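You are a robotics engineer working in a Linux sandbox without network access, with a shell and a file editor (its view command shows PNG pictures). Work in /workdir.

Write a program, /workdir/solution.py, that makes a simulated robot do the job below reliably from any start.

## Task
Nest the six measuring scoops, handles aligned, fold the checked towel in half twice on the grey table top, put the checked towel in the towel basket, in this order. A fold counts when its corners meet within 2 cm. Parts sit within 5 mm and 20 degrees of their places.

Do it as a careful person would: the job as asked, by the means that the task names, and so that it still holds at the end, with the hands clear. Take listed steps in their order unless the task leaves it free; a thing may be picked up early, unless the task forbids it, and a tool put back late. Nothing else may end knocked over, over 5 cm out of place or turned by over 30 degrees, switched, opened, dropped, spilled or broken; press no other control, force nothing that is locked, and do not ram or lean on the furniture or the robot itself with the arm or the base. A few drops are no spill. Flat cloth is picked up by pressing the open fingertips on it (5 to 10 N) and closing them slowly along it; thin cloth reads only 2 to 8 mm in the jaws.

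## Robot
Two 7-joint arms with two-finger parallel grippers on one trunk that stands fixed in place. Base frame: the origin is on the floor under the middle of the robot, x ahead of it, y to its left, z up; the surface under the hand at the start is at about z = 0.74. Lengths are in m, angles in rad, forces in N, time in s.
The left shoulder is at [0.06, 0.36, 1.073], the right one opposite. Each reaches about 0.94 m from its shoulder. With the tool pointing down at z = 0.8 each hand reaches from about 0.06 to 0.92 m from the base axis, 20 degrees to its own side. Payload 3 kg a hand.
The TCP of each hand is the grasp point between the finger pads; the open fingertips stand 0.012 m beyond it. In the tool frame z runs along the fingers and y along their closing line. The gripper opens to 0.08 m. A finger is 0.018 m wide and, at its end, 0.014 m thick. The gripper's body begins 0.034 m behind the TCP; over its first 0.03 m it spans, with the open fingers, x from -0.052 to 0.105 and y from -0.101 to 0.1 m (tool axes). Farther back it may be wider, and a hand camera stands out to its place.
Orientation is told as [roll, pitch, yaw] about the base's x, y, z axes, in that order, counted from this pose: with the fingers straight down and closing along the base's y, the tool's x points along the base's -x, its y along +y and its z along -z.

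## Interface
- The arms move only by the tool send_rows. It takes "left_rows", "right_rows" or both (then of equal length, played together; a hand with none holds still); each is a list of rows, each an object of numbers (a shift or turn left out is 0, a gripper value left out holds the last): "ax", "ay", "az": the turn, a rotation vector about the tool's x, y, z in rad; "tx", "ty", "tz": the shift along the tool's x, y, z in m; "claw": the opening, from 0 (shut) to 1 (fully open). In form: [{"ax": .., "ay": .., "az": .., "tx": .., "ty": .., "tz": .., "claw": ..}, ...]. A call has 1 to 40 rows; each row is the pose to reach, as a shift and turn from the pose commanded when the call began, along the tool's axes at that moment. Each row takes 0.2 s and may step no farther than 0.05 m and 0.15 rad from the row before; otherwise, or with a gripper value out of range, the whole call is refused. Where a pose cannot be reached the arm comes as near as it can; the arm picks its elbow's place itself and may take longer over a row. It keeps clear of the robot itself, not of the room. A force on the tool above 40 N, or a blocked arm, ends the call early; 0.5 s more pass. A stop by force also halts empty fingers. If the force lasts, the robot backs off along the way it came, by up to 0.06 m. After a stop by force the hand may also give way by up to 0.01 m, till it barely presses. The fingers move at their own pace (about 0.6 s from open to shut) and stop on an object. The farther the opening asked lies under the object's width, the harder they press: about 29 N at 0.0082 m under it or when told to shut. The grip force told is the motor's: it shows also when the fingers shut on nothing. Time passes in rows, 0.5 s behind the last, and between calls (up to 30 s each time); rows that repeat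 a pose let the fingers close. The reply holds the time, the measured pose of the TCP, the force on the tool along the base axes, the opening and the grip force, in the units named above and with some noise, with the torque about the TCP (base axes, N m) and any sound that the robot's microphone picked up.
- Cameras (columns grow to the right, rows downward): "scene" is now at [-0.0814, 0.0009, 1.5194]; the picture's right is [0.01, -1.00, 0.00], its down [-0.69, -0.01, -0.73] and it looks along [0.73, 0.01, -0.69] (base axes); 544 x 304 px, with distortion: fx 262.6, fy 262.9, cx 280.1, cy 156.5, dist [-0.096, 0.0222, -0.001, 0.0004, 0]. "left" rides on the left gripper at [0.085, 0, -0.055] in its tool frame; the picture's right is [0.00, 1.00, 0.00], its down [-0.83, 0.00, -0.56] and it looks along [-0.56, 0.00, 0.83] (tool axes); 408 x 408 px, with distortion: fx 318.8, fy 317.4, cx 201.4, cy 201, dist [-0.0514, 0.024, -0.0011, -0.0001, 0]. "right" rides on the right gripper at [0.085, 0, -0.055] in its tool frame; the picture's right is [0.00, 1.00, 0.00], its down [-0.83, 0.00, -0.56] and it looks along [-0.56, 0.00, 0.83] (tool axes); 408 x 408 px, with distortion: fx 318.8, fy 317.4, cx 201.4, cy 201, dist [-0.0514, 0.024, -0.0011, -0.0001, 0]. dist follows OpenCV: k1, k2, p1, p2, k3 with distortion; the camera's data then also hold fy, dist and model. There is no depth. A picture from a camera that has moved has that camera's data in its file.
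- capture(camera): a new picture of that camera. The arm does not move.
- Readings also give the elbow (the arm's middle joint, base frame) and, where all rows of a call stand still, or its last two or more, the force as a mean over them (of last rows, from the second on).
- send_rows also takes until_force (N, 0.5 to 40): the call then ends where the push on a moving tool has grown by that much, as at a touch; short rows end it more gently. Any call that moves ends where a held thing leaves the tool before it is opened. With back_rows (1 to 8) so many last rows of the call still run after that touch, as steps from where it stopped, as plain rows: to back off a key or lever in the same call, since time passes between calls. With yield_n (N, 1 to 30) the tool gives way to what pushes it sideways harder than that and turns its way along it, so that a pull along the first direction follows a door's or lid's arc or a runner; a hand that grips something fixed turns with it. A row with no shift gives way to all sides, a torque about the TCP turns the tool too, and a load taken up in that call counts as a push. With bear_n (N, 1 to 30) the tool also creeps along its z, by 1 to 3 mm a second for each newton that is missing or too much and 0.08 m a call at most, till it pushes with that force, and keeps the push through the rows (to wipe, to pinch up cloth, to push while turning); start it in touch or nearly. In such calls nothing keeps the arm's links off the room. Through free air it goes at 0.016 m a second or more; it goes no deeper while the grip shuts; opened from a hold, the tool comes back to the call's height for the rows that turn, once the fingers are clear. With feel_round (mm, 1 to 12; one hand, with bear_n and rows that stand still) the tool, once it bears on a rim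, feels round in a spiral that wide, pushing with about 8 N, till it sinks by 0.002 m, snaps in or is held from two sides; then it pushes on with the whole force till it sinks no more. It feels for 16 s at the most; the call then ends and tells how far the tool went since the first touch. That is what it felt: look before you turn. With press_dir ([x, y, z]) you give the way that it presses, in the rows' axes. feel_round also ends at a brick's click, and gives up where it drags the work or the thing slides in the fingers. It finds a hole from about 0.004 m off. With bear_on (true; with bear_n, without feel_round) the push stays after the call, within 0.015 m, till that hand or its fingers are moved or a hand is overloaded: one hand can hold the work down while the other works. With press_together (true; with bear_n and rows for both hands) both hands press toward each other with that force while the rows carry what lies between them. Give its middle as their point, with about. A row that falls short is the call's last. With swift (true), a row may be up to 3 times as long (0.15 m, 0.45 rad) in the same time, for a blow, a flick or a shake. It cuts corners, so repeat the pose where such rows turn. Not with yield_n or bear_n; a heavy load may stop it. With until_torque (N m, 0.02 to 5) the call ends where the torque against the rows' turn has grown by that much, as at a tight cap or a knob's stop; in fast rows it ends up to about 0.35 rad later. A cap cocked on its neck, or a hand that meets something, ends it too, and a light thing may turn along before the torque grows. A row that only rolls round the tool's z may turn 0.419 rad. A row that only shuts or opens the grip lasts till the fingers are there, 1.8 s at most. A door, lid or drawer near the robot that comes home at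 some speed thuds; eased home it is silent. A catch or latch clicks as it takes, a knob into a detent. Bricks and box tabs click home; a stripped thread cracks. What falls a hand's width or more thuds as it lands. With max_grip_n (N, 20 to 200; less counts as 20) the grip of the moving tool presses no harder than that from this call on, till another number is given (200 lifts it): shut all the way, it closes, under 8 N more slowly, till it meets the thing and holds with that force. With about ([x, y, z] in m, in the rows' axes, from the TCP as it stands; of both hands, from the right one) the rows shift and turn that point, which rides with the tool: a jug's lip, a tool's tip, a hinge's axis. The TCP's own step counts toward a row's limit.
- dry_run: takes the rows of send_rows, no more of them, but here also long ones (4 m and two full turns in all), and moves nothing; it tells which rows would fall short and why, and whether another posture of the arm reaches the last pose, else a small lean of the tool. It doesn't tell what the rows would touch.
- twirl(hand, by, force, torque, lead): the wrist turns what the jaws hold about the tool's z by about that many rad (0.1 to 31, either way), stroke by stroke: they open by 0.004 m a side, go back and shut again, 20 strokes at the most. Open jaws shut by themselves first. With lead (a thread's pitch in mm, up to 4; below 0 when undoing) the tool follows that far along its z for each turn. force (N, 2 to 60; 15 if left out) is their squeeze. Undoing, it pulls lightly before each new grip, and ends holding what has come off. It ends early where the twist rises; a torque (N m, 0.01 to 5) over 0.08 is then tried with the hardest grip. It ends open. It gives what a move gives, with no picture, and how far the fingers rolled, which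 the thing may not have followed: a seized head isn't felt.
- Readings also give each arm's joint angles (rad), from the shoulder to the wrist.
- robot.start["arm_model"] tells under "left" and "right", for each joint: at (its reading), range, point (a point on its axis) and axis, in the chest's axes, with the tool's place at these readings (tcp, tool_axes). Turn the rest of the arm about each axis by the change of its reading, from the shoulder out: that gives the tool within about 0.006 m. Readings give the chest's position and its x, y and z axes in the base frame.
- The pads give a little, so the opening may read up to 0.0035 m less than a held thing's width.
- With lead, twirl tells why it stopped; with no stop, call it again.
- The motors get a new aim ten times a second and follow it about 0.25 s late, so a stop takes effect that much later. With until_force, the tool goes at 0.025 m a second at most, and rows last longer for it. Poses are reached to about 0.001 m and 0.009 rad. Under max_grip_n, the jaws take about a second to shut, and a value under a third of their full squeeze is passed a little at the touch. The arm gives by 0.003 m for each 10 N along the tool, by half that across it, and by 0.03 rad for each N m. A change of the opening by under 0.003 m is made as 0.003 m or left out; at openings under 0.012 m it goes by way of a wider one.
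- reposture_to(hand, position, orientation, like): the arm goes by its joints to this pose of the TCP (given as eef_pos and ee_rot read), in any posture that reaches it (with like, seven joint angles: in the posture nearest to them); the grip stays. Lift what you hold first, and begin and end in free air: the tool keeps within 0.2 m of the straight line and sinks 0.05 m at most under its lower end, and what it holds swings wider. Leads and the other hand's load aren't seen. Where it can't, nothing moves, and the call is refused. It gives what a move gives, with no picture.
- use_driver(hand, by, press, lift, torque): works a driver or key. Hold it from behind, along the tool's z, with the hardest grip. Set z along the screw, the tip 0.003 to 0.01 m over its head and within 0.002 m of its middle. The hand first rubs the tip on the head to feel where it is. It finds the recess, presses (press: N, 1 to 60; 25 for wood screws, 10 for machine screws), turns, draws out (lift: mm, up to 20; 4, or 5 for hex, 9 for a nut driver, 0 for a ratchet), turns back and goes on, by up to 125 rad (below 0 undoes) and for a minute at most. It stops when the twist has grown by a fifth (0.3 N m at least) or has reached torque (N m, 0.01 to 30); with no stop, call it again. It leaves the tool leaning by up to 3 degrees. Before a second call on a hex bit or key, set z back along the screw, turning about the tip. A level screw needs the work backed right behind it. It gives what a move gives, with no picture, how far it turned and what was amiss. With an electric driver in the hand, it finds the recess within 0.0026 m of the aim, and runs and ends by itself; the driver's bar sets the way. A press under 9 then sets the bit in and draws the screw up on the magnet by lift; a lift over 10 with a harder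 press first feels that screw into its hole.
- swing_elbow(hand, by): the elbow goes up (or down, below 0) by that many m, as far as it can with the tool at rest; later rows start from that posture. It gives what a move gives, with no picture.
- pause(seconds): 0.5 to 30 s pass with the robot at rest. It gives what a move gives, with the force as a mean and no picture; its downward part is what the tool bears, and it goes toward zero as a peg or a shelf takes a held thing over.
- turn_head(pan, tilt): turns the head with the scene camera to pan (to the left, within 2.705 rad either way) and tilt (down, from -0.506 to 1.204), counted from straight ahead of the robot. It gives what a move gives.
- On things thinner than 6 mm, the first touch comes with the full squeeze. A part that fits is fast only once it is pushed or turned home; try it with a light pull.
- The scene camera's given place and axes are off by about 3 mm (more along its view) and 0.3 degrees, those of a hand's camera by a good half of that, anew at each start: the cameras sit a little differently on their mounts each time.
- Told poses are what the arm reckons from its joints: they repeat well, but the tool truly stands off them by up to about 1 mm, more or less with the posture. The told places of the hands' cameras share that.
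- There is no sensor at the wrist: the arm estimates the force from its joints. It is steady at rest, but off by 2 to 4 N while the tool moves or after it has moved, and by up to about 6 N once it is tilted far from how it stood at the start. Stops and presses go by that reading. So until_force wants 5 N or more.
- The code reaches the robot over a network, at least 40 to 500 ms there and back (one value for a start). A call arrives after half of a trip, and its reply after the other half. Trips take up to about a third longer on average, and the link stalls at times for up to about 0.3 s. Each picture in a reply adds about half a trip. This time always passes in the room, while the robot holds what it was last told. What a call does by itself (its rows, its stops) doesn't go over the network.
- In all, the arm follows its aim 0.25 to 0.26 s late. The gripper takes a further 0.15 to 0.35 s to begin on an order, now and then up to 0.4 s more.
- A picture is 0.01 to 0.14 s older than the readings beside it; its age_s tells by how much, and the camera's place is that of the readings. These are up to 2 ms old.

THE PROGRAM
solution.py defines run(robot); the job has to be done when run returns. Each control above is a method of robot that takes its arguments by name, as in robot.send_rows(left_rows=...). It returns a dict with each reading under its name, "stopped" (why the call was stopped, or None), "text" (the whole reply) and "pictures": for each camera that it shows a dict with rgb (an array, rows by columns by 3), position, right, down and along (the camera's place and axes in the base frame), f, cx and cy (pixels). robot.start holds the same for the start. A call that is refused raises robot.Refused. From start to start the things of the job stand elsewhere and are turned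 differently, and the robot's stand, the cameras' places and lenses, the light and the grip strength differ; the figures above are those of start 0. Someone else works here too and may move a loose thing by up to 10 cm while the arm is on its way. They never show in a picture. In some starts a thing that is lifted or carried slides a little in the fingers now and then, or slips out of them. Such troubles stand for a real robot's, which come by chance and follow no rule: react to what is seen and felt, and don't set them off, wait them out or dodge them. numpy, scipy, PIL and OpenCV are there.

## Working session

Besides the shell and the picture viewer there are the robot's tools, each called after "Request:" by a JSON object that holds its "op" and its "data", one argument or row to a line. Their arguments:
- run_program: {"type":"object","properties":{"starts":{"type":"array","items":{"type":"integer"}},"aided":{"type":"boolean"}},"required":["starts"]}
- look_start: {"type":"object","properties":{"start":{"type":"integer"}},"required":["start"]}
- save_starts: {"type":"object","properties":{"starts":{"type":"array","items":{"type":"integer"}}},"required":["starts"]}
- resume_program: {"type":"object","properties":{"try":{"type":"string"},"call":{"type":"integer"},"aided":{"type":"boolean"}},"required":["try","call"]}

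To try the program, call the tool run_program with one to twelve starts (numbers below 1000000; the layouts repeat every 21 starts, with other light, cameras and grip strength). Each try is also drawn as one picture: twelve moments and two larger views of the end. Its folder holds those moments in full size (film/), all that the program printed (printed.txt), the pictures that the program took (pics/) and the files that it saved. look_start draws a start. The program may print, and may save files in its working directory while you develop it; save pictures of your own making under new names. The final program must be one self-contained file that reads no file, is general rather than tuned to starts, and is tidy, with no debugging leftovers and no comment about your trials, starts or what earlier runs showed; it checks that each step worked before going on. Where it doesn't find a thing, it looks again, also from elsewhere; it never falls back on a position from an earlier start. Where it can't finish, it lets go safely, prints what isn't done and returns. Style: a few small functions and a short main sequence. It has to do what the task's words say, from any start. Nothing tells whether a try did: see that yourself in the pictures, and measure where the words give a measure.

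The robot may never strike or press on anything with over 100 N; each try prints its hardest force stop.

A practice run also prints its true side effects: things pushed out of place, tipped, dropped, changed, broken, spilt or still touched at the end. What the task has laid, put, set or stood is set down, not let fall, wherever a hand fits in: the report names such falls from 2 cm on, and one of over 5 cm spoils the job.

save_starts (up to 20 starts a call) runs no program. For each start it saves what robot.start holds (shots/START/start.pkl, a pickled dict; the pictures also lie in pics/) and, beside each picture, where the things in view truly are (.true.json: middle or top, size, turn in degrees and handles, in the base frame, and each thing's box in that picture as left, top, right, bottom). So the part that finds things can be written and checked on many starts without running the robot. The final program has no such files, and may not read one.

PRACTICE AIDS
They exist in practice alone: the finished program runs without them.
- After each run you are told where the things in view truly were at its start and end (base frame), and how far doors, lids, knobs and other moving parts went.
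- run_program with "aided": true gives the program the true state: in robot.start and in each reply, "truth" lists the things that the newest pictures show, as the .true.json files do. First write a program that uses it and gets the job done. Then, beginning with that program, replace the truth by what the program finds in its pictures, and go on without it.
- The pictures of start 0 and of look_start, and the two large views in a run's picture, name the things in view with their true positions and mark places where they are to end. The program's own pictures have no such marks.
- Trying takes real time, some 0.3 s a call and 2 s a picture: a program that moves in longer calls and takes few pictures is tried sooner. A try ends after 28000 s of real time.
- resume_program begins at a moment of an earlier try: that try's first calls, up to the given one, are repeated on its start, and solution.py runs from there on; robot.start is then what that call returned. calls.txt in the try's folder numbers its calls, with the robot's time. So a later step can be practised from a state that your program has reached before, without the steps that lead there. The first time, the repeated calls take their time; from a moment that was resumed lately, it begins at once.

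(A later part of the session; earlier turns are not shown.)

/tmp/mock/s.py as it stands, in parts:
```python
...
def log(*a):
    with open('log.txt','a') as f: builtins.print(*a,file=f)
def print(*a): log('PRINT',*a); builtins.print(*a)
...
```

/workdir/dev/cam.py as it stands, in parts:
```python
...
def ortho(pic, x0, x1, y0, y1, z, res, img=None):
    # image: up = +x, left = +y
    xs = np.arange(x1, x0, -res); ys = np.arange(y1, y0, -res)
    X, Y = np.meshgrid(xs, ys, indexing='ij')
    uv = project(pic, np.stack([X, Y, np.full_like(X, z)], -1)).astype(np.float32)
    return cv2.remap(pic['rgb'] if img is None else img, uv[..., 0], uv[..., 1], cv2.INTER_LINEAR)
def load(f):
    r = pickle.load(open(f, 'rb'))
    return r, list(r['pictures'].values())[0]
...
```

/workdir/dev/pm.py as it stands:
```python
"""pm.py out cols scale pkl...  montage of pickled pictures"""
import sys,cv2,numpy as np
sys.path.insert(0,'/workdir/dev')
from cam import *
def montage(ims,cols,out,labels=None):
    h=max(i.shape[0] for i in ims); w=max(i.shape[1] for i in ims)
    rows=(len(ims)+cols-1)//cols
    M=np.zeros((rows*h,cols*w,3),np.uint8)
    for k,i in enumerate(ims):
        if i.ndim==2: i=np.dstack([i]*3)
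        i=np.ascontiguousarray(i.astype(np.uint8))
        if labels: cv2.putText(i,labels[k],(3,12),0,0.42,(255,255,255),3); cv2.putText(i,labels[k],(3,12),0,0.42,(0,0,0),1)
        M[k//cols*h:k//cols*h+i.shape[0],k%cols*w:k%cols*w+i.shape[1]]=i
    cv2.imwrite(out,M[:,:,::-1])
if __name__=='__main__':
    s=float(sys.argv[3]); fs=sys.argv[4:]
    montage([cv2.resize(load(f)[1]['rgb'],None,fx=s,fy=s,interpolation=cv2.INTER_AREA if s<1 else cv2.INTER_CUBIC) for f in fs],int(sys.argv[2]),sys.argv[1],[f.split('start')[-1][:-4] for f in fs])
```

```bash
cd /workdir; for s in 24 41 47 49 44 52; do echo == $s; python3 - $s <<'E'
import sys,re
cur=None;o=[]
for l in open('/workdir/runs/030_start%s/log.txt'%sys.argv[1]):
    m=re.match(r'\s+(\w+) (\w+) \d+ t=\S+ z \d+ rel (\[.*?\]) tilt (\d+) yaw (\S+) .* elbow \[(\d+), (\d+)',l)
    if not m or m[2]=='hover': continue
    if m[1]!=cur: cur=m[1]; o.append([cur])
    o[-1].append('%s/%s'%(m[3].replace(', ',','),m[4])+(' e'+m[7] if m[2]=='shut' else ''))
for x in o: print(' '.join(x))
E
done; python3 dev/pm.py dev/m.png 4 0.8 runs/030_start47/v{02,03,06,07,23,24,27,28,30,31,34,36}_*
```

```text
== 24
orange [-1,62,-21]/0 e306 [-1,61,-21]/0 [-1,61,-21]/0 [-1,62,-21]/0 [0,62,-22]/0
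yellow [-1,58,-22]/0 e301 [-1,58,-22]/1 [0,58,-21]/1 [0,58,-22]/0 [-1,58,-22]/0
purple [1,53,-20]/0 e459 [0,52,-20]/0 [-1,51,-23]/3 [0,54,-23]/0 [0,54,-22]/1
red [4,48,-20]/0 e468 [4,49,-20]/0 [4,47,-24]/3 [4,50,-20]/0 [4,49,-21]/0
blue [1,44,-21]/0 e454 [1,44,-21]/1 [0,43,-24]/3 [1,45,-22]/0 [0,46,-22]/0
== 41
orange [0,61,-22]/0 e359 [0,61,-22]/0 [0,61,-21]/0 [0,61,-22]/0 [0,61,-22]/0
yellow [0,57,-22]/1 e348 [0,57,-21]/0 [-1,57,-21]/0 [-1,57,-23]/0 [-1,57,-23]/0
purple [0,53,-21]/1 e500 [-1,54,-21]/1 [0,52,-24]/3 [0,53,-20]/1 [0,53,-21]/1
red [1,49,-20]/0 e521 [1,49,-20]/1 [2,48,-23]/3 [1,49,-21]/0 [1,49,-21]/0
blue [0,45,-21]/0 e507 [0,45,-22]/0 [1,44,-24]/3 [0,45,-22]/0 [0,46,-22]/0
== 47
orange [0,61,-21]/0 e306 [0,61,-21]/0 [0,61,-21]/0 [-1,61,-21]/0 [-1,61,-21]/0
yellow [0,57,-22]/0 e301 [0,57,-21]/1 [0,57,-21]/1 [0,57,-22]/0 [-1,57,-22]/0
purple [0,54,-21]/0 e459 [0,54,-21]/0 [0,52,-23]/3 [0,53,-20]/0 [0,53,-21]/0
red [0,50,-21]/0 e468 [0,49,-21]/1 [0,48,-23]/3 [0,48,-21]/0 [0,49,-20]/0
blue [1,45,-21]/0 e453 [1,45,-22]/0 [1,44,-24]/3 [3,45,-21]/0 [3,44,-22]/0
== 49
orange [1,60,-21]/0 e359 [0,60,-21]/1 [0,61,-21]/1 [1,60,-21]/0 [0,60,-21]/0
yellow [0,56,-21]/0 e351 [0,56,-22]/0 [0,56,-22]/0 [0,57,-22]/0 [0,57,-23]/0
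purple [54,71,-22]/0 e502 [54,71,-93]/0 [-18,25,-93]/0 [105,107,-94]/0 [105,106,-47]/0
red [0,49,-20]/0 e521 [1,49,-20]/0 [0,49,-23]/3 [1,49,-20]/0 [0,48,-20]/0
blue [-1,45,-21]/0 e509 [0,45,-22]/1 [0,44,-24]/3 [0,45,-21]/0 [0,45,-21]/0
== 44
orange [0,60,-20]/0 e284 [0,61,-20]/0 [0,60,-21]/0 [0,61,-20]/0 [0,60,-21]/0
yellow [0,57,-22]/0 e280 [0,57,-21]/1 [0,57,-21]/1 [0,57,-21]/0 [-1,56,-22]/0
purple [-19,137,-91]/0
== 52
orange [0,61,-21]/0 e284 [0,61,-24]/1 [0,61,-24]/1 [-1,61,-25]/1 [-1,61,-25]/0
yellow [0,57,-22]/0 e281 [0,57,-22]/1 [0,58,-21]/1 [2,57,-23]/0 [1,57,-23]/0
purple [-1,40,-95]/0
```

View /workdir/dev/m.png

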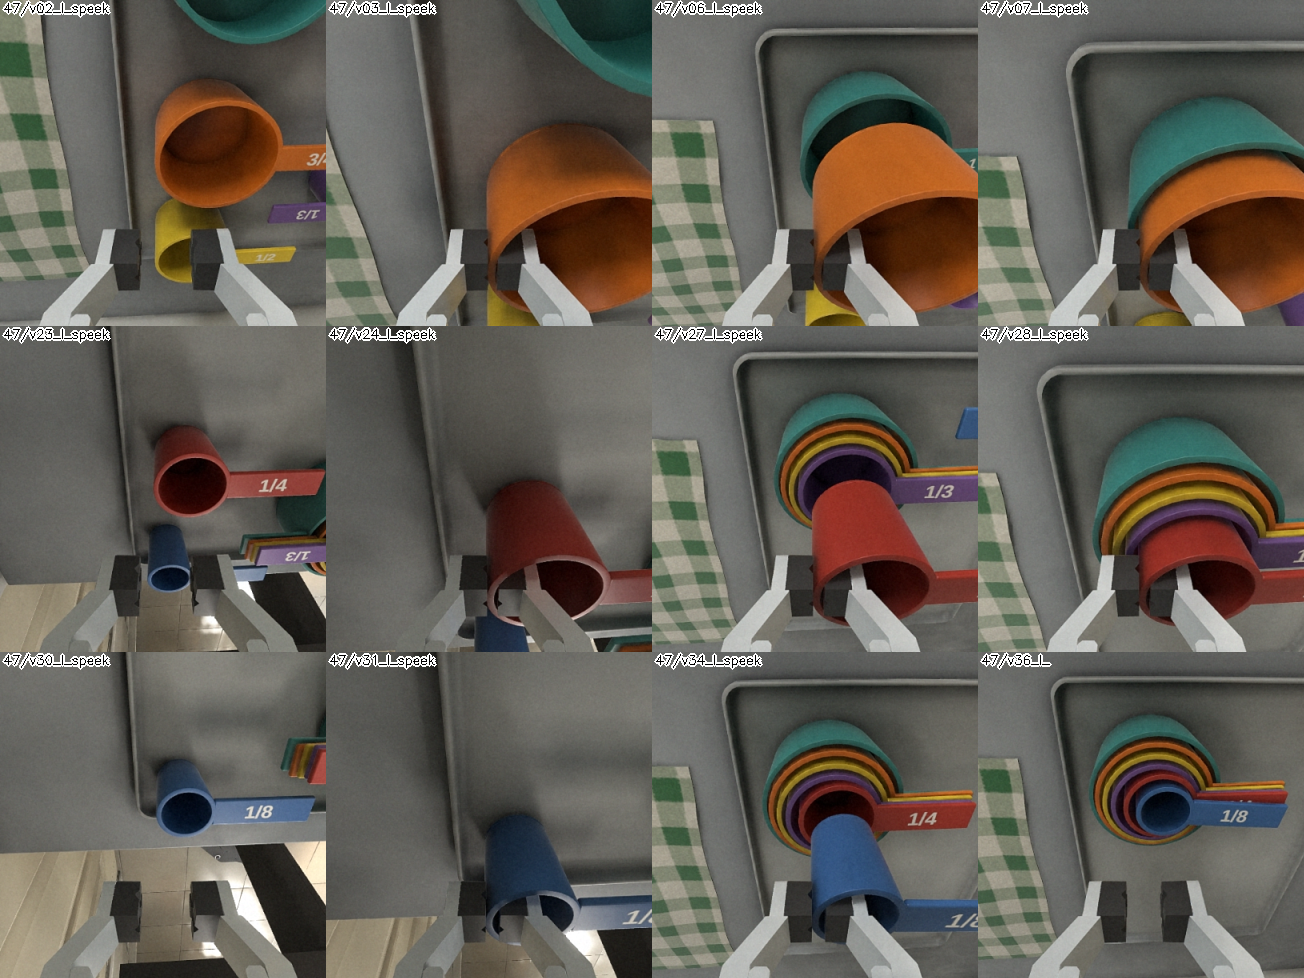

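```bash
cd /workdir; python3 - <<'E'
import glob,sys,cv2,numpy as np
sys.path.insert(0,'dev')
from pm import *
ims=[];lab=[]
for s in (45,50,51,52,54,55):
    f=sorted(glob.glob('runs/029_start%d/v*_r_survey.pkl'%s))[-1]
    r,p=load(f); t=[t for t in r['truth'] if t['name'].startswith('checked')][0]; c=np.array(t['own_corners']); m=np.array(t['centre'])
    o=ortho(p,m[0]-.15,m[0]+.15,m[1]-.14,m[1]+.14,0.75,0.0007).astype(np.float32); o=np.ascontiguousarray(np.clip(o*200/np.percentile(o,95),0,255).astype(np.uint8))
    for k,q in enumerate(c): cv2.circle(o,(int((m[1]+.14-q[1])/.0007),int((m[0]+.15-q[0])/.0007)),2,[(255,0,0),(255,255,0),(0,0,255),(255,0,255)][k],-1)
    ims.append(o); lab.append('%d z %s top %s'%(s,np.round(c[:,2]*1000-740).astype(int),t['top_z']))
montage(ims,3,'dev/m.png',lab)
E
ls runs/029_start52/film | tail -5
```

```text
07_172s.png
08_203s.png
09_244s.png
10_306s.png
11_347s.png
```

View /workdir/dev/m.png

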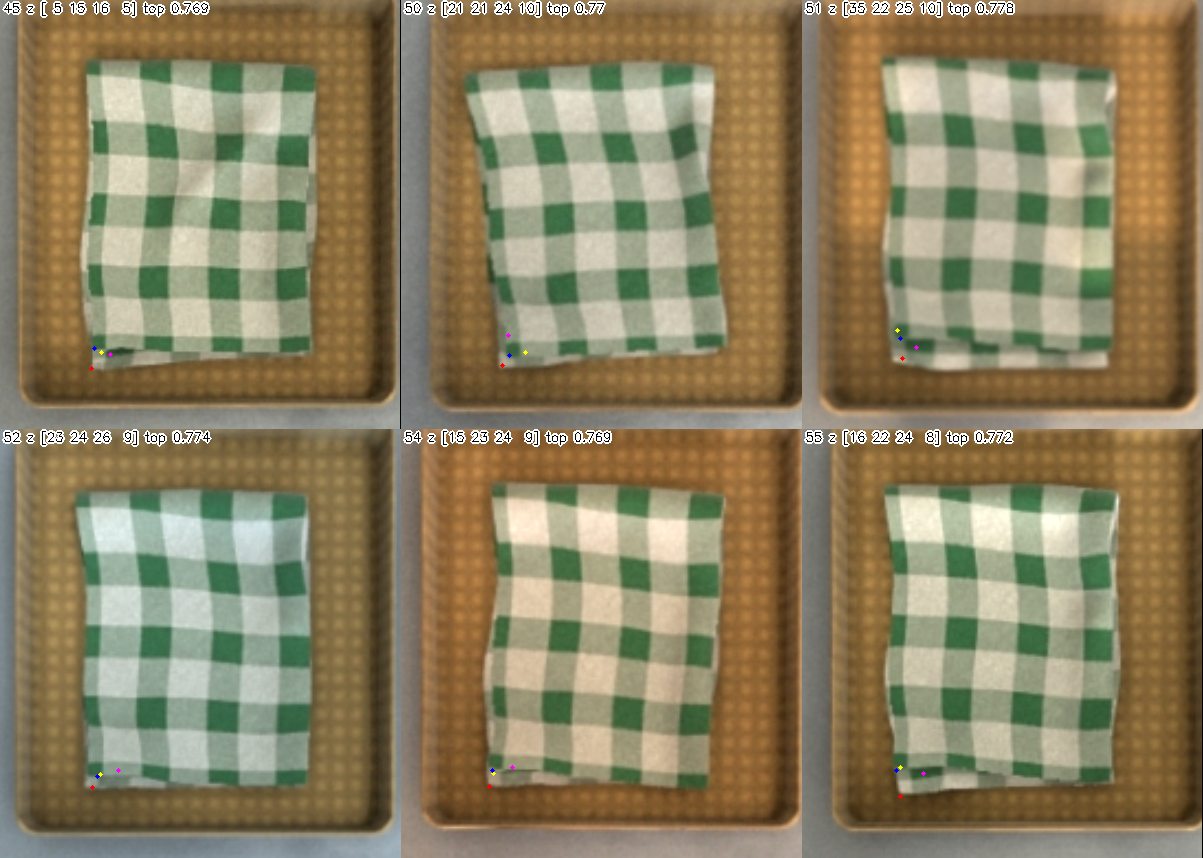

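```bash
cd /workdir && wc -l src/*.py dev/*.py && cat src/a_rig.py src/b_see.py
```

```text
   162 src/a_rig.py
   156 src/b_see.py
   358 src/c_act.py
     4 dev/build.py
    22 dev/c1.py
    27 dev/cam.py
    22 dev/e1.py
    73 dev/e10.py
    27 dev/e11.py
    19 dev/e12.py
    43 dev/e13.py
    29 dev/e14.py
     9 dev/e15.py
    28 dev/e2.py
    36 dev/e3.py
    45 dev/e4.py
    40 dev/e5.py
    47 dev/e6.py
    22 dev/e7.py
    76 dev/e8.py
    17 dev/e9.py
    17 dev/ev.py
    12 dev/g1.py
    19 dev/g2.py
    17 dev/g3.py
    54 dev/ik.py
    23 dev/k1.py
   143 dev/lib0.py
    46 dev/lib1.py
   105 dev/lib2.py
   148 dev/lib3.py
    11 dev/list.py
    50 dev/mock.py
    14 dev/mont.py
    12 dev/om.py
    17 dev/pm.py
    15 dev/t1.py
    20 dev/t2.py
    22 dev/t3.py
    20 dev/tl.py
    68 dev/wrap.py
    33 dev/x1.py
    50 dev/x2.py
    25 dev/xc.py
  2203 total
"""Nest the six measuring scoops, fold the checked towel twice and lay it in its basket.

Places are told in the table's frame: the origin lies on the top's front edge, x runs into the
table, y to the left and z up. A pose is [x, y, z, yaw, ahead, left]: the TCP, its turn about the
upright, and how far the fingers lean toward +x and +y. The four corners of a rectangle are listed
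near left, near right, far right, far left.
"""
from collections import namedtuple

import cv2
import numpy as np
from scipy import ndimage, optimize
from scipy.spatial.transform import Rotation

HANDS = ("left", "right")
SIDE = {"left": 1, "right": -1}
TABLE_Z = 0.74
FULL_OPENING = 0.08
FINGERTIP = 0.012
CAMERA = np.array([0.085, 0.0, -0.055])
FINGERS_DOWN = np.diag([-1.0, 1.0, -1.0])
PIXEL = 0.001

Scoop = namedtuple("Scoop", "name hues radius handle_end")
SCOOPS = [
    Scoop("teal", (150, 195), 0.044, 0.089),
    Scoop("orange", (9, 33), 0.039, 0.087),
    Scoop("yellow", (36, 65), 0.0335, 0.0845),
    Scoop("purple", (250, 310), 0.0285, 0.0825),
    Scoop("red", (-20, 9), 0.023, 0.080),
    Scoop("blue", (200, 240), 0.018, 0.078),
]
HANDLE_WIDTH = 0.0175
RIM_Z = 0.0535
NEST_STEP = 0.0037
BASKET_RIM_Z = 0.04


class Trouble(Exception):
    """A step did not go as planned."""


def expect(condition, otherwise):
    if not condition:
        raise Trouble(otherwise)


# ---------------------------------------------------------------- geometry

def heading(angle):
    return np.array([np.cos(angle), np.sin(angle)])


def azimuth(vector):
    return np.arctan2(vector[1], vector[0])


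def wrapped(angle, middle=0.0):
    return (angle - middle + np.pi) % (2 * np.pi) + middle - np.pi


def turned(points, angle):
    return np.asarray(points) @ np.array([heading(angle), heading(angle + np.pi / 2)])


def distance(a, b):
    return np.linalg.norm(np.subtract(a, b), axis=-1)


def pose(xy, z, yaw, ahead=0.0, left=0.0):
    return np.array([*xy, z, yaw, ahead, left])


def shifted(tool, x=0.0, y=0.0, z=0.0):
    return tool + [x, y, z, 0, 0, 0]


def tool_axes(tool):
    rotation = Rotation.from_rotvec([tool[5], -tool[4], 0]) * Rotation.from_euler("z", tool[3])
    return rotation.as_matrix() @ FINGERS_DOWN


def placing(point, tool):
    """The pose that brings this point of the tool, instead of the TCP, to the given place."""
    return shifted(tool, *(-tool_axes(tool) @ point))


def overhead(xy, height, yaw, lean):
    """The pose that holds the hand's camera over a place, leaning it toward straight down."""
    return placing(CAMERA, pose(xy, height, yaw, *(-lean * heading(yaw))))


# ---------------------------------------------------------------- the robot

class Rig:
    """The robot, moved and read in the table's frame."""

    def __init__(self, robot):
        self.robot, self.state = robot, robot.start
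        self.origin = np.array([0.0, 0.0, TABLE_Z])
        self.grey = {}

    def pose(self, hand):
        place = self.state[hand + "_eef_pos"] - self.origin
        turn = Rotation.from_euler("xyz", self.state[hand + "_ee_rot"]).as_matrix()
        ahead, left = -turn[:2, 2] / np.sinc(np.arccos(min(turn[2, 2], 1.0)) / np.pi)
        yaw = azimuth(Rotation.from_rotvec([-left, ahead, 0]).apply(turn[:, 0]))
        return np.array([*place, wrapped(yaw, -SIDE[hand]), ahead, left])

    def width(self, hand):
        return self.state[hand + "_grip_width"]

    def row(self, hand, tool, opening):
        now = self.pose(hand)
        back = tool_axes(now).T
        turn = Rotation.from_matrix(back @ tool_axes(tool)).as_rotvec()
        row = dict(zip(("tx", "ty", "tz", "ax", "ay", "az"), [*back @ (tool - now)[:3], *turn]))
        if opening is not None:
            row["claw"] = opening / FULL_OPENING
        return {key: float(value) for key, value in row.items()}

    def play(self, paths, openings, **options):
        """Play poses row by row. Tells whether an until_force call ended at a touch."""
        for first in range(0, len(openings), 40):
            part = slice(first, first + 40)
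            rows = {hand + "_rows": [self.row(hand, *row) for row in zip(path[part], openings[part])]
                    for hand, path in paths.items()}
            self.state = self.robot.send_rows(**rows, **options)
            if self.state["stopped"]:
                expect("until_force" in options, self.state["stopped"])
                return True
            free = slice(2 if "bear_n" in options else 3)
            for hand, path in paths.items():
                expect(distance(self.pose(hand)[free], path[part][-1][free]) < 0.01,
                       f"the {hand} hand cannot reach its place")
        return False

    def move(self, goals, step=0.04, opening=None, **options):
        """Move the hands together, in straight lines through their lists of poses."""
        stops = np.array([[self.pose(hand), *poses] for hand, poses in goals.items()])
        legs = []
        for start, end in zip(stops.swapaxes(0, 1), stops.swapaxes(0, 1)[1:]):
            rows = max(distance(start[:, :3], end[:, :3]).max() / step,
                       distance(start[:, 3:], end[:, 3:]).max() / 0.13)
            legs.extend(np.linspace(start, end, int(rows) + 2)[1:])
        paths = dict(zip(goals, np.swapaxes(legs, 0, 1)))
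        return self.play(paths, [opening] * len(legs), **options)

    def stay(self, hands, openings, **options):
        self.play({hand: [self.pose(hand)] * len(openings) for hand in hands}, openings, **options)

    def rise(self, hands, by, **options):
        self.move({hand: [shifted(self.pose(hand), z=by)] for hand in hands}, 0.02, **options)

    def look(self, hand):
        view = View(self.robot.capture(camera=hand)["pictures"][hand], self.origin)
        if hand not in self.grey:
            self.grey[hand] = view.table_grey()
        view.rgb /= self.grey[hand]
        return view


# ---------------------------------------------------------------- seeing

def greenness(rgb):
    return np.log(rgb) @ np.float32([-0.5, 1, -0.5])


def warmth(rgb):
    return np.log(rgb) @ np.float32([1, 0, -1])


def likeness(rgb, hues):
    """From 0 to 1: how strongly each pixel shows a hue of this range (in degrees)."""
    chroma = rgb @ np.exp(2j * np.pi / 3 * np.arange(3)) / rgb.sum(axis=-1)
    low, high = np.radians(hues)
    inside = np.abs(wrapped(np.angle(chroma) - (low + high) / 2)) < (high - low) / 2
    return inside * np.clip(np.abs(chroma) / 0.08 - 0.5, 0, 1)


def morph(mask, operation, size):
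    kernel = cv2.getStructuringElement(cv2.MORPH_ELLIPSE, (int(size / PIXEL) | 1,) * 2)
    return cv2.morphologyEx(mask.astype(np.uint8), operation, kernel) > 0


def largest(mask):
    labels, count = ndimage.label(mask)
    return labels == np.bincount(labels[mask], minlength=2)[1:].argmax() + 1 if count else mask


def grid(middle, reach, z):
    """The points of a level patch, PIXEL apart."""
    axes = [np.arange(m - r, m + r, PIXEL) for m, r in zip(middle, np.broadcast_to(reach, 2))]
    return np.stack(np.broadcast_arrays(axes[0][:, None], axes[1], z), axis=-1)


class View:
    """A picture with its camera's place in the table's frame."""

    def __init__(self, picture, origin):
        self.picture = picture
        self.place = picture["position"] - origin
        self.axes = np.array([picture[key] for key in ("right", "down", "along")])
        self.rgb = cv2.GaussianBlur(np.float32(picture["rgb"]), (0, 0), 0.8) + 4

    def sample(self, image, points, outside=0.0):
        """The values of an image of this camera where it shows these points."""
        picture = self.picture
        x, y, z = np.moveaxis((points - self.place) @ self.axes.T, -1, 0)
        x, y = (np.clip(v / np.maximum(z, 1e-3), -1, 1) for v in (x, y))
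        k1, k2, p1, p2, k3 = picture["dist"]
        r2 = x * x + y * y
        scale = 1 + r2 * (k1 + r2 * (k2 + r2 * k3))
        u = picture["cx"] + picture["f"] * (x * scale + 2 * p1 * x * y + p2 * (r2 + 2 * x * x))
        v = picture["cy"] + picture["fy"] * (y * scale + p1 * (r2 + 2 * y * y) + 2 * p2 * x * y)
        return ndimage.map_coordinates(image, [v, u], order=1, cval=outside)

    def table_grey(self):
        """The colour of the grey top, which is the commonest colour in the upper picture."""
        rgb = cv2.blur(self.rgb, (5, 5))[:len(self.rgb) * 2 // 3].reshape(-1, 3)
        green = greenness(rgb)
        counts, bounds = np.histogram(green, np.arange(-0.3, 0.3, 0.003))
        commonest = bounds[ndimage.gaussian_filter1d(counts, 1.5).argmax()] + 0.0015
        rgb = rgb[np.abs(green - commonest) < 0.008]
        return np.median(rgb / rgb[:, 1:2], axis=0)


def front_edge(view):
    """The x of the longest sharp step in colour across the picture, leaving green things out."""
    points = grid(view.place[:2] - [0.1, 0], (0.12, 0.3), 0.0)[:, ::3]
    steps = 0
    for image in (np.log(view.rgb[..., 1]), 2 * warmth(view.rgb)):
        image = ndimage.median_filter(view.sample(image, points), (13, 3))
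        steps = np.hypot(steps, ndimage.gaussian_filter(image, (2, 1), order=(1, 0)))
    green = morph(view.sample(greenness(view.rgb), points) > 0.07, cv2.MORPH_DILATE, 0.005)
    scores = np.where(green, 0, steps / (steps + 0.03)).mean(axis=1)
    return points[scores.argmax(), 0, 0] if scores.max() > 0.3 else None


def cloth_points(view, points):
    """Those of the points that the towel covers: its green stripes with the gaps filled."""
    green, warm = (view.sample(colour(view.rgb), points) for colour in (greenness, warmth))
    green = np.where((warm > -0.35) & (warm < 0.42), green, 0)
    checks = morph(green > 0.2, cv2.MORPH_OPEN, 0.005)
    stripes = morph(ndimage.uniform_filter(green, 3) > 0.058, cv2.MORPH_OPEN, 0.005)
    stripes &= morph(checks, cv2.MORPH_DILATE, 0.062)
    return points[largest(morph(stripes, cv2.MORPH_CLOSE, 0.045))][:, :2]


def corner(cloth, outward):
    """The cloth's corner that lies outermost along both of the two outward axes."""
    spread = cloth @ np.transpose(outward)
    tip = np.median(spread[np.argsort(spread.sum(axis=1))[-60:]], axis=0)
    close = spread[distance(spread, tip) < 0.025]
    return np.percentile(close, 99, axis=0) @ np.asarray(outward)


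def corners_of(cloth, ahead):
    """The cloth's four corners, as seen along that one of its axes which is nearest to ahead."""
    angle = np.radians(cv2.minAreaRect(np.float32(cloth))[2])
    angle += np.round((ahead - angle) / (np.pi / 2)) * np.pi / 2
    return np.array([corner(cloth, turned(np.diag(signs), angle))
                     for signs in ((-1, 1), (-1, -1), (1, -1), (1, 1))])


def scoop_guess(view, scoop):
    """A scoop's rough [x, y, z, heading of the handle], or None."""
    points = grid((0.26, view.place[1]), (0.28, 0.35), RIM_Z)
    colour = likeness(view.rgb, scoop.hues)
    depth = ndimage.distance_transform_edt(morph(view.sample(colour, points) > 0.5, cv2.MORPH_CLOSE, 0.007))
    if not 0.6 < depth.max() * PIXEL / scoop.radius < 1.5:
        return None
    cup = points[depth >= depth.max() - 1].mean(axis=0)
    guesses = [np.array([*cup, angle]) for angle in np.arange(-np.pi, np.pi, 0.05)]
    along = np.linspace(scoop.radius + 0.012, scoop.handle_end - 0.006, 12)
    rays = np.stack(np.broadcast_arrays(along[:, None], [-0.017, -0.005, 0.005, 0.017]), axis=-1)
    return max(guesses, key=lambda at: (view.sample(colour, on_scoop(rays, at)) @ [-1, 2, 2, -1]).sum())


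def on_scoop(points, at):
    flat = turned(points, at[3]) + at[:2]
    return np.concatenate([flat, np.full_like(flat[..., :1], at[2])], axis=-1)


def scoop_fit(view, scoop, guess):
    """Fit the outline of rim and handle. Gives [x, y, z, heading] and the share of it that is seen."""
    radial = heading(np.linspace(0.6, 2 * np.pi - 0.6, 90)).T
    along = np.linspace(scoop.radius + 0.004, scoop.handle_end - 0.002, 20)
    outline = np.vstack([scoop.radius * radial,
                         *([(x, side * HANDLE_WIDTH / 2) for x in along] for side in (1, -1)),
                         [(scoop.handle_end, y) for y in np.linspace(-0.006, 0.006, 8)]])
    outward = np.vstack([radial, [(0, 1)] * 20, [(0, -1)] * 20, [(1, 0)] * 8])
    colour = likeness(view.rgb, scoop.hues)

    def misfit(at, band):
        offsets = np.multiply.outer(np.linspace(-band, band, 8), outward)
        profile = view.sample(colour, on_scoop(outline + offsets, at), np.nan)
        return -np.nansum(profile[:4].mean(axis=0) - profile[4:].mean(axis=0)) / len(outline)

    at = guess
    for band in (0.008, 0.003, 0.0012):
        simplex = at + np.vstack([np.zeros(4), np.diag([1, 1, 2, 15]) * band / 2])
        best = optimize.minimize(misfit, at, (band,), "Nelder-Mead",
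                                 options={"initial_simplex": simplex, "xatol": 1e-4, "fatol": 1e-3})
        at = best.x
    return at, -best.fun / max(view.sample(np.ones_like(colour), on_scoop(outline, at)).mean(), 0.3)


def towel_in(view):
    return cloth_points(view, grid((0.22, view.place[1]), (0.29, 0.32), 0.002))


def basket_in(view):
    points = grid((0.26, view.place[1]), (0.25, 0.32), BASKET_RIM_Z)
    tan = view.sample(warmth(view.rgb), points) > 0.45
    return points[largest(morph(tan, cv2.MORPH_OPEN, 0.005))][:, :2]
```

```bash
cd /workdir && cat src/c_act.py
```

```text
# ---------------------------------------------------------------- looking round

def park_left(rig, y):
    here = rig.pose("left")
    rig.move({"left": [shifted(here, z=max(0.0, 0.18 - here[2])), pose((-0.06, y), 0.26, 0.5)]})


def survey(rig, x, y):
    """A picture straight down from high over a place, by the right hand."""
    here = rig.pose("right")
    clear = shifted(here, z=max(0.0, 0.15 - here[2]))
    rig.move({"right": [clear, overhead((x, y), 0.5, np.pi, 0.59)]}, opening=FULL_OPENING)
    return rig.look("right")


def find_table(rig):
    """Put the frame's origin on the table's front edge."""
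    rig.move({"left": [pose((0.5, 0.3), 0.3, 0.0)]})
    for x, y in ((0.62, -0.1), (0.55, -0.2), (0.7, -0.3)):
        edge = front_edge(survey(rig, x, y))
        if edge is not None:
            rig.origin[0] = edge
            return
    raise Trouble("the table's edge is not in sight")


def find_flat(rig, outline_in, y, ahead=0.0):
    """The corners of the towel or of the basket, looked for from over y and then from beside it."""
    for y in (y, y - 0.2, y + 0.2):
        for _ in range(3):
            y = np.clip(y, -0.65, 0.15)
            outline = outline_in(survey(rig, 0.11, y))
            if len(outline) * PIXEL ** 2 < 0.012:
                break
            if np.abs(outline[:, 1] - y).max() < 0.275:
                return corners_of(outline, ahead)
            y = outline[:, 1].mean()
    raise Trouble("it is not in sight")


# ---------------------------------------------------------------- the scoops

def yaw_for(handle):
    """The left hand's yaw that has its camera on the cup's side, as far as the wrist turns."""
    return np.clip(wrapped(handle, -0.8), -3.55, 2.0)


def find_scoop(rig, scoop, seen):
    """Measure a scoop from straight above. seen keeps where each one was last."""
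    lookouts = [pose((0.04, y), 0.3, 0.0) for y in (0.33, 0.15, 0.48)]
    for _ in range(8):
        at = seen.pop(scoop, None)
        if at is None:
            expect(lookouts, f"the {scoop.name} scoop is not in sight")
            rig.move({"left": [lookouts.pop(0)]}, opening=FULL_OPENING)
            view = rig.look("left")
            seen.update({other: scoop_guess(view, other) for other in SCOOPS})
            continue
        rig.move({"left": [overhead(at[:2], 0.21, yaw_for(at[3]), 0.35)]}, opening=0.032)
        view = rig.look("left")
        guess = scoop_guess(view, scoop)
        if guess is not None:
            seen[scoop], share = scoop_fit(view, scoop, guess)
            if share > 0.45 and distance(seen[scoop][:2], at[:2]) < 0.02:
                return seen[scoop], view
    raise Trouble(f"the {scoop.name} scoop does not stand upright")


def find_nest(rig, count, seen):
    """The [x, y, z, heading] of the top rim of the count largest scoops, checked to be nested."""
    top, view = find_scoop(rig, SCOOPS[count - 1], seen)
    middles = [top[:2]]
    for level, scoop in enumerate(SCOOPS[:count - 1]):
        at, share = scoop_fit(view, scoop, np.array([*top[:2], RIM_Z + level * NEST_STEP, top[3]]))
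        if share > 0.25 and distance(at[:2], top[:2]) < 0.007:
            middles.append(at[:2])
    rim = RIM_Z + (count - 1) * NEST_STEP
    expect(len(middles) > count / 2 and top[2] < rim + 0.02, "a scoop does not sit in the nest")
    return np.array([*np.median(middles, axis=0), rim, top[3]])


def handle_grip(scoop, at):
    """The pose that holds the handle by its sides, next to the cup."""
    place = at[:2] + (scoop.radius + 0.016) * heading(at[3])
    return pose(place, at[2] + FINGERTIP - 0.009, yaw_for(at[3]))


def pick_scoop(rig, scoop, at):
    grip = handle_grip(scoop, at)
    rig.move({"left": [shifted(grip, z=0.045)]})
    now, share = scoop_fit(rig.look("left"), scoop, at)
    expect(share > 0.4 and distance(now[:2], at[:2]) < 0.005, "the scoop has been moved")
    expect(not rig.move({"left": [grip]}, 0.01, until_force=7), "the fingers met something")
    rig.stay(["left"], [0.0], max_grip_n=30)
    expect(holds_handle(rig), "the handle is not in the jaws")


def holds_handle(rig):
    return abs(rig.width("left") - HANDLE_WIDTH) < 0.004


def lower_into(rig, scoop, goal):
    """Carry the held scoop over the nest, line it up by sight and lower it. Tells whether it went in."""
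    grip = handle_grip(scoop, goal)
    over = shifted(grip, z=0.056)
    rig.move({"left": [pose(rig.pose("left")[:2], over[2], rig.pose("left")[3]), over]}, 0.02)
    held, share = scoop_fit(rig.look("left"), scoop, goal + [0, 0, 0.056, 0])
    expect(share > 0.4 and holds_handle(rig), "the scoop has slipped")
    over = shifted(rig.pose("left"), *(goal - held)[:2])
    down = shifted(over, z=-0.05)
    rig.move({"left": [over]})
    rig.move({"left": [down]}, 0.005, until_force=6)
    return rig.pose("left")[2] < down[2] + 0.012


def add_scoop(rig, level, nest, seen):
    """Put one scoop into the nest; if it will not go in, put it back."""
    scoop = SCOOPS[level]
    at = find_scoop(rig, scoop, seen)[0].copy()
    goal = nest + [0, 0, NEST_STEP, 0]
    if at[2] < goal[2] + 0.02:
        at[2] = goal[2] if distance(at[:2], nest[:2]) < 0.02 else RIM_Z
    pick_scoop(rig, scoop, at)
    went_in = lower_into(rig, scoop, goal) or lower_into(rig, scoop, goal)
    if not went_in:
        lower_into(rig, scoop, at)
    seen[scoop] = goal if went_in else at
    rig.stay(["left"], [0.028], max_grip_n=200)
    rig.rise(["left"], 0.04)


def nest_scoops(rig):
    seen, nests = {}, {}

    def add(level):
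        nest = nests.pop(level) if level in nests else find_nest(rig, level, seen)
        add_scoop(rig, level, nest, seen)
        grown = find_nest(rig, level + 1, seen)
        expect(abs(wrapped(grown[3] - nest[3])) < 0.2, "the handles are not aligned")
        nests[level + 1] = np.array([*grown[:3], nest[3]])

    for level in range(1, len(SCOOPS)):
        persist(rig, add, level, tries=4)


# ---------------------------------------------------------------- the towel

def own_heading(corners):
    return azimuth(corners[2] + corners[3] - corners[0] - corners[1])


def slide(rig, corners, goal):
    """Press on the towel and slide it until its corners lie at goal: a wide one with both hands."""
    if distance(corners[0], corners[1]) > 0.3:
        presses = {"left": ([0.69, 0.07, 0.02, 0.22], 1.3), "right": ([0.07, 0.69, 0.22, 0.02], -1.3)}
        opening, base = 0.04, own_heading(corners)
    else:
        presses, opening, base = {"right": ([0.25] * 4, np.pi)}, FULL_OPENING, 0.0
    turn = wrapped(own_heading(goal) - own_heading(corners))
    starts = {hand: pose(share @ corners, 0.023, yaw + base) for hand, (share, yaw) in presses.items()}
    rig.move({hand: [shifted(start, z=0.1), start] for hand, start in starts.items()}, opening=opening)
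    rig.stay(presses, [opening] * 6, bear_n=7)
    rig.move({hand: [pose(share @ goal, rig.pose(hand)[2], yaw + base + turn)]
              for hand, (share, yaw) in presses.items()}, 0.008, bear_n=7)
    rig.rise(presses, 0.06)
    if "left" in presses:
        park_left(rig, goal[:, 1].mean() + 0.32)


def bring_to_edge(rig, corners, aim, target, slack):
    """Slide the towel until the point that aim names lies at target, and its heading is 0."""
    for _ in range(6):
        anchor, ahead = aim(corners)
        if np.all(np.abs([*(anchor - target), ahead]) < [0.003, 0.02, slack]):
            return corners
        goal = turned(corners - anchor, -ahead) + target + [0.04 * (abs(ahead) > 0.5), 0]
        slide(rig, corners, goal)
        corners = find_flat(rig, towel_in, goal[:, 1].mean(), own_heading(goal))
    raise Trouble("the towel will not lie at the table's edge")


def see_corner(rig, hand, near, outward, beyond=-np.inf):
    """A corner of the towel from close by, leaving out what lies before x = beyond."""
    points = grid(near - 0.01 * np.array(outward), 0.06, 0.002)
    cloth = cloth_points(rig.look(hand), points[points[:, 0, 0] > beyond])
    expect(len(cloth) > 300, "the towel's corner is not in sight")
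    found = corner(cloth, np.diag(outward))
    expect(distance(found, near) < 0.035, "the towel's corner is not where it was")
    return found


def grip_flap(rig, flaps):
    """Take what sticks out over the table's edge by its faces: one finger rises under it."""
    tilt, low = 0.36, -0.021

    def finger_at(flap, x, z, opening=FULL_OPENING):
        tool = pose((x, flap[1]), z, flap[3], tilt, flap[5])
        return placing([0, np.sign(flap[3]) * opening / 2, FINGERTIP], tool)

    under = {hand: flap[0] + 0.005 for hand, flap in flaps.items()}
    rig.move({hand: [finger_at(flap, under[hand] - 0.015, 0.03)] for hand, flap in flaps.items()},
             opening=FULL_OPENING)
    rig.move({hand: [finger_at(flap, under[hand] - back, low) for back in (0.015, 0.0)]
              for hand, flap in flaps.items()}, 0.015)
    rise = [(0.1, 0.22), (0.23, 0.43), (0.39, 0.62), (0.57, 0.78), (0.78, 0.91), (1.0, 1.0)]
    openings = [*np.arange(0.075, 0.014, -0.005), 0.0, 0.0, 0.0, 0.0]
    rig.play({hand: [finger_at(flap, under[hand] + a * (-0.004 - under[hand]), low + b * (0.004 - low))
                     for a, b in rise] for hand, flap in flaps.items()}, [FULL_OPENING] * len(rise))
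    rig.play({hand: [finger_at(flap, -0.004, 0.004, max(opening + 0.005, 0.012)) for opening in openings]
              for hand, flap in flaps.items()}, openings)
    check_cloth(rig, flaps)


def check_cloth(rig, hands):
    for hand in hands:
        expect(rig.width(hand) > 0.0009, f"the towel is not in the {hand} hand")


def draw_in(rig, corners, flaps, watched, to):
    """Take the towel by its near edge and draw that to x = to. Gives how far it lay to the left."""
    rig.move({hand: [pose((0.008, flap[1]), 0.13, flap[3], 0.0, flap[5])] for hand, flap in flaps.items()},
             opening=FULL_OPENING)
    off = np.mean([see_corner(rig, hand, corners[k], (-1, SIDE[hand])) - corners[k]
                   for hand, k in watched.items()], axis=0)
    expect(np.linalg.norm(off) < 0.015, "the towel has been moved")
    grip_flap(rig, {hand: shifted(flap, y=off[1]) for hand, flap in flaps.items()})
    rig.rise(flaps, 0.025)
    carry(rig, flaps, 0.02, (to, off[1], 0.058))
    return off[1]


def fingertips(flaps, x, aside, z, lean=0.0):
    """The poses that hold the flaps taut, with the fingertips at x (one for both, or each its own)."""
    return {hand: placing([0, 0, FINGERTIP], pose((own_x, flap[1] + aside + SIDE[hand] * 0.0015),
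                                                  z, flap[3], lean, flap[5]))
            for (hand, flap), own_x in zip(flaps.items(), np.broadcast_to(x, 2))}


def carry(rig, flaps, step, *stops):
    rig.move({hand: [fingertips(flaps, *stop)[hand] for stop in stops] for hand in flaps}, step)
    check_cloth(rig, flaps)


def fold_over(rig, corners, flaps, watched, draw_to, skew):
    """Lay the near edge on the far one. watched names the near corner that a hand's camera follows."""
    aside = draw_in(rig, corners, flaps, watched, draw_to)
    near_y = corners[list(watched.values()), 1].mean()
    far = {hand: np.array([FAR_EDGE, corners[3 - k, 1] + aside]) for hand, k in watched.items()}
    radius = distance(corners[1], corners[2]) / 2 - FLAP_FALL
    x, aside = FAR_EDGE - FLAP_FALL, np.mean([y for _, y in far.values()]) - near_y + skew
    carry(rig, flaps, 0.015, (x - 1.1 * radius, aside, 0.75 * radius),
          (x - 0.55 * radius, aside, 0.68 * radius), (x - 0.035, aside, 0.07))
    far = {hand: see_corner(rig, hand, place, (1, SIDE[hand]), x - 0.02) for hand, place in far.items()}
    x = np.array([x for x, _ in far.values()]) - FLAP_FALL
    aside = np.mean([y for _, y in far.values()]) - near_y + skew
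    carry(rig, flaps, 0.008, (x - 0.03, aside, 0.032, LAY_LEAN), (x, aside, 0.024, LAY_LEAN))
    openings = np.arange(0.012, 0.061, 0.006)
    rig.play({hand: [fingertips(flaps, x + opening / 2, aside, 0.024, LAY_LEAN)[hand] for opening in openings]
              for hand in flaps}, openings)
    rig.rise(flaps, 0.05)
    rig.move({hand: [shifted(rig.pose(hand), -0.06, SIDE[hand] * 0.03, 0.09)] for hand in flaps})


FAR_EDGE = 0.197
FLAP_FALL = 0.032
LAY_LEAN = -0.35


def fold_first(rig, lane):
    def aim(corners):
        return corners[:2].mean(axis=0), azimuth(corners[0] - corners[1]) - np.pi / 2

    corners = bring_to_edge(rig, find_flat(rig, towel_in, lane), aim, (-0.013, lane), 0.012)
    flaps = {"left": pose(corners[0] - [0, 0.015], 0, 1.5), "right": pose(corners[1] + [0, 0.015], 0, -1.5)}
    fold_over(rig, corners, flaps, {"left": 0, "right": 1}, -0.076, 0.004)
    park_left(rig, lane + 0.32)


def fold_second(rig, lane):
    def aim(corners):
        return corners[1], azimuth(corners[2] - corners[1])

    middle = np.clip(0.0, lane - 0.08, lane + 0.06)
    corners = bring_to_edge(rig, find_flat(rig, towel_in, lane, np.pi / 2), aim, (-0.014, middle - 0.076), 0.025)
    flaps = {"left": pose(corners[1] + [0, 0.137], 0, -np.pi / 2, left=-0.15),
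             "right": pose(corners[1] + [0, 0.017], 0, np.pi / 2, left=0.15)}
    fold_over(rig, corners, flaps, {"right": 1}, -0.162, 0.0)
    park_left(rig, lane + 0.32)


def lay_in_basket(rig, lane):
    """Lift the folded towel by its four corners and lay it along the basket's diagonal."""
    def aim(corners):
        return corners[1], azimuth(corners[3] - corners[1])

    corners = bring_to_edge(rig, find_flat(rig, towel_in, lane, np.pi / 2), aim, (-0.032, lane - 0.06), 0.08)
    basket = find_flat(rig, basket_in, lane - 0.39)
    rig.move({"right": [pose((0.008, corners[1, 1] - 0.02), 0.14, np.pi / 2)]})
    grip_flap(rig, {"right": pose(corners[1], 0, np.pi / 2)})
    length = distance(corners[1], corners[3]) - 0.028
    rig.rise(["right"], 0.03)
    rig.move({"right": [pose((0.028, corners[1, 1]), length + 0.07, np.pi / 2)]}, 0.02)
    check_cloth(rig, ["right"])
    angle = own_heading(basket) - 0.645
    end, along = basket.mean(axis=0) - 0.092 * heading(angle), heading(angle)

    def at(back, z, lean=0.2 * along):
        return pose(end + back * along, z, np.pi / 2 + angle, *lean)

    rig.move({"right": [at(length - 0.02, length + 0.07, (0.2, 0))]}, 0.02)
    rig.stay(["right"], [None] * 4)
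    check_cloth(rig, ["right"])
    rig.move({"right": [at(length - 0.02, length, (0.2, 0)), at(0.42 * length + 0.02, 0.62 * length),
                        at(0.02, 0.074), at(0.0, 0.03)]}, 0.015)
    rig.move({"right": [at(-0.006, 0.03)]}, 0.002, opening=0.024)
    rig.move({"right": [at(-0.018, 0.05), at(-0.02, 0.11)]}, 0.008)
    find_flat(rig, towel_in, basket[:, 1].mean())


# ---------------------------------------------------------------- the job

def let_go(rig):
    """Lower what a hand still holds until it touches, open the hands and lift them clear."""
    low = [hand for hand in HANDS if rig.pose(hand)[2] < 0.11]
    if low:
        rig.stay(low, [max(0.03, *map(rig.width, low))])
        rig.rise(low, 0.08)


def persist(rig, step, *arguments, tries=3):
    for left in reversed(range(tries)):
        try:
            return step(rig, *arguments) if step.__name__ != "add" else step(*arguments)
        except Trouble as trouble:
            print("setback:", trouble)
            let_go(rig)
            if not left:
                raise


def towel_lane(rig):
    park_left(rig, 0.3)
    towel = find_flat(rig, towel_in, -0.05)
    middle = towel[:, 1].mean()
    basket = find_flat(rig, basket_in, middle - 0.38)
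    return np.clip(basket[:, 1].max() + 0.267, middle - 0.035, middle + 0.035)


def run(robot):
    rig = Rig(robot)
    try:
        find_table(rig)
        nest_scoops(rig)
        lane = towel_lane(rig)
        for step in (fold_first, fold_second, lay_in_basket):
            persist(rig, step, lane, tries=2)
    except Trouble as trouble:
        print("not done:", trouble)
```

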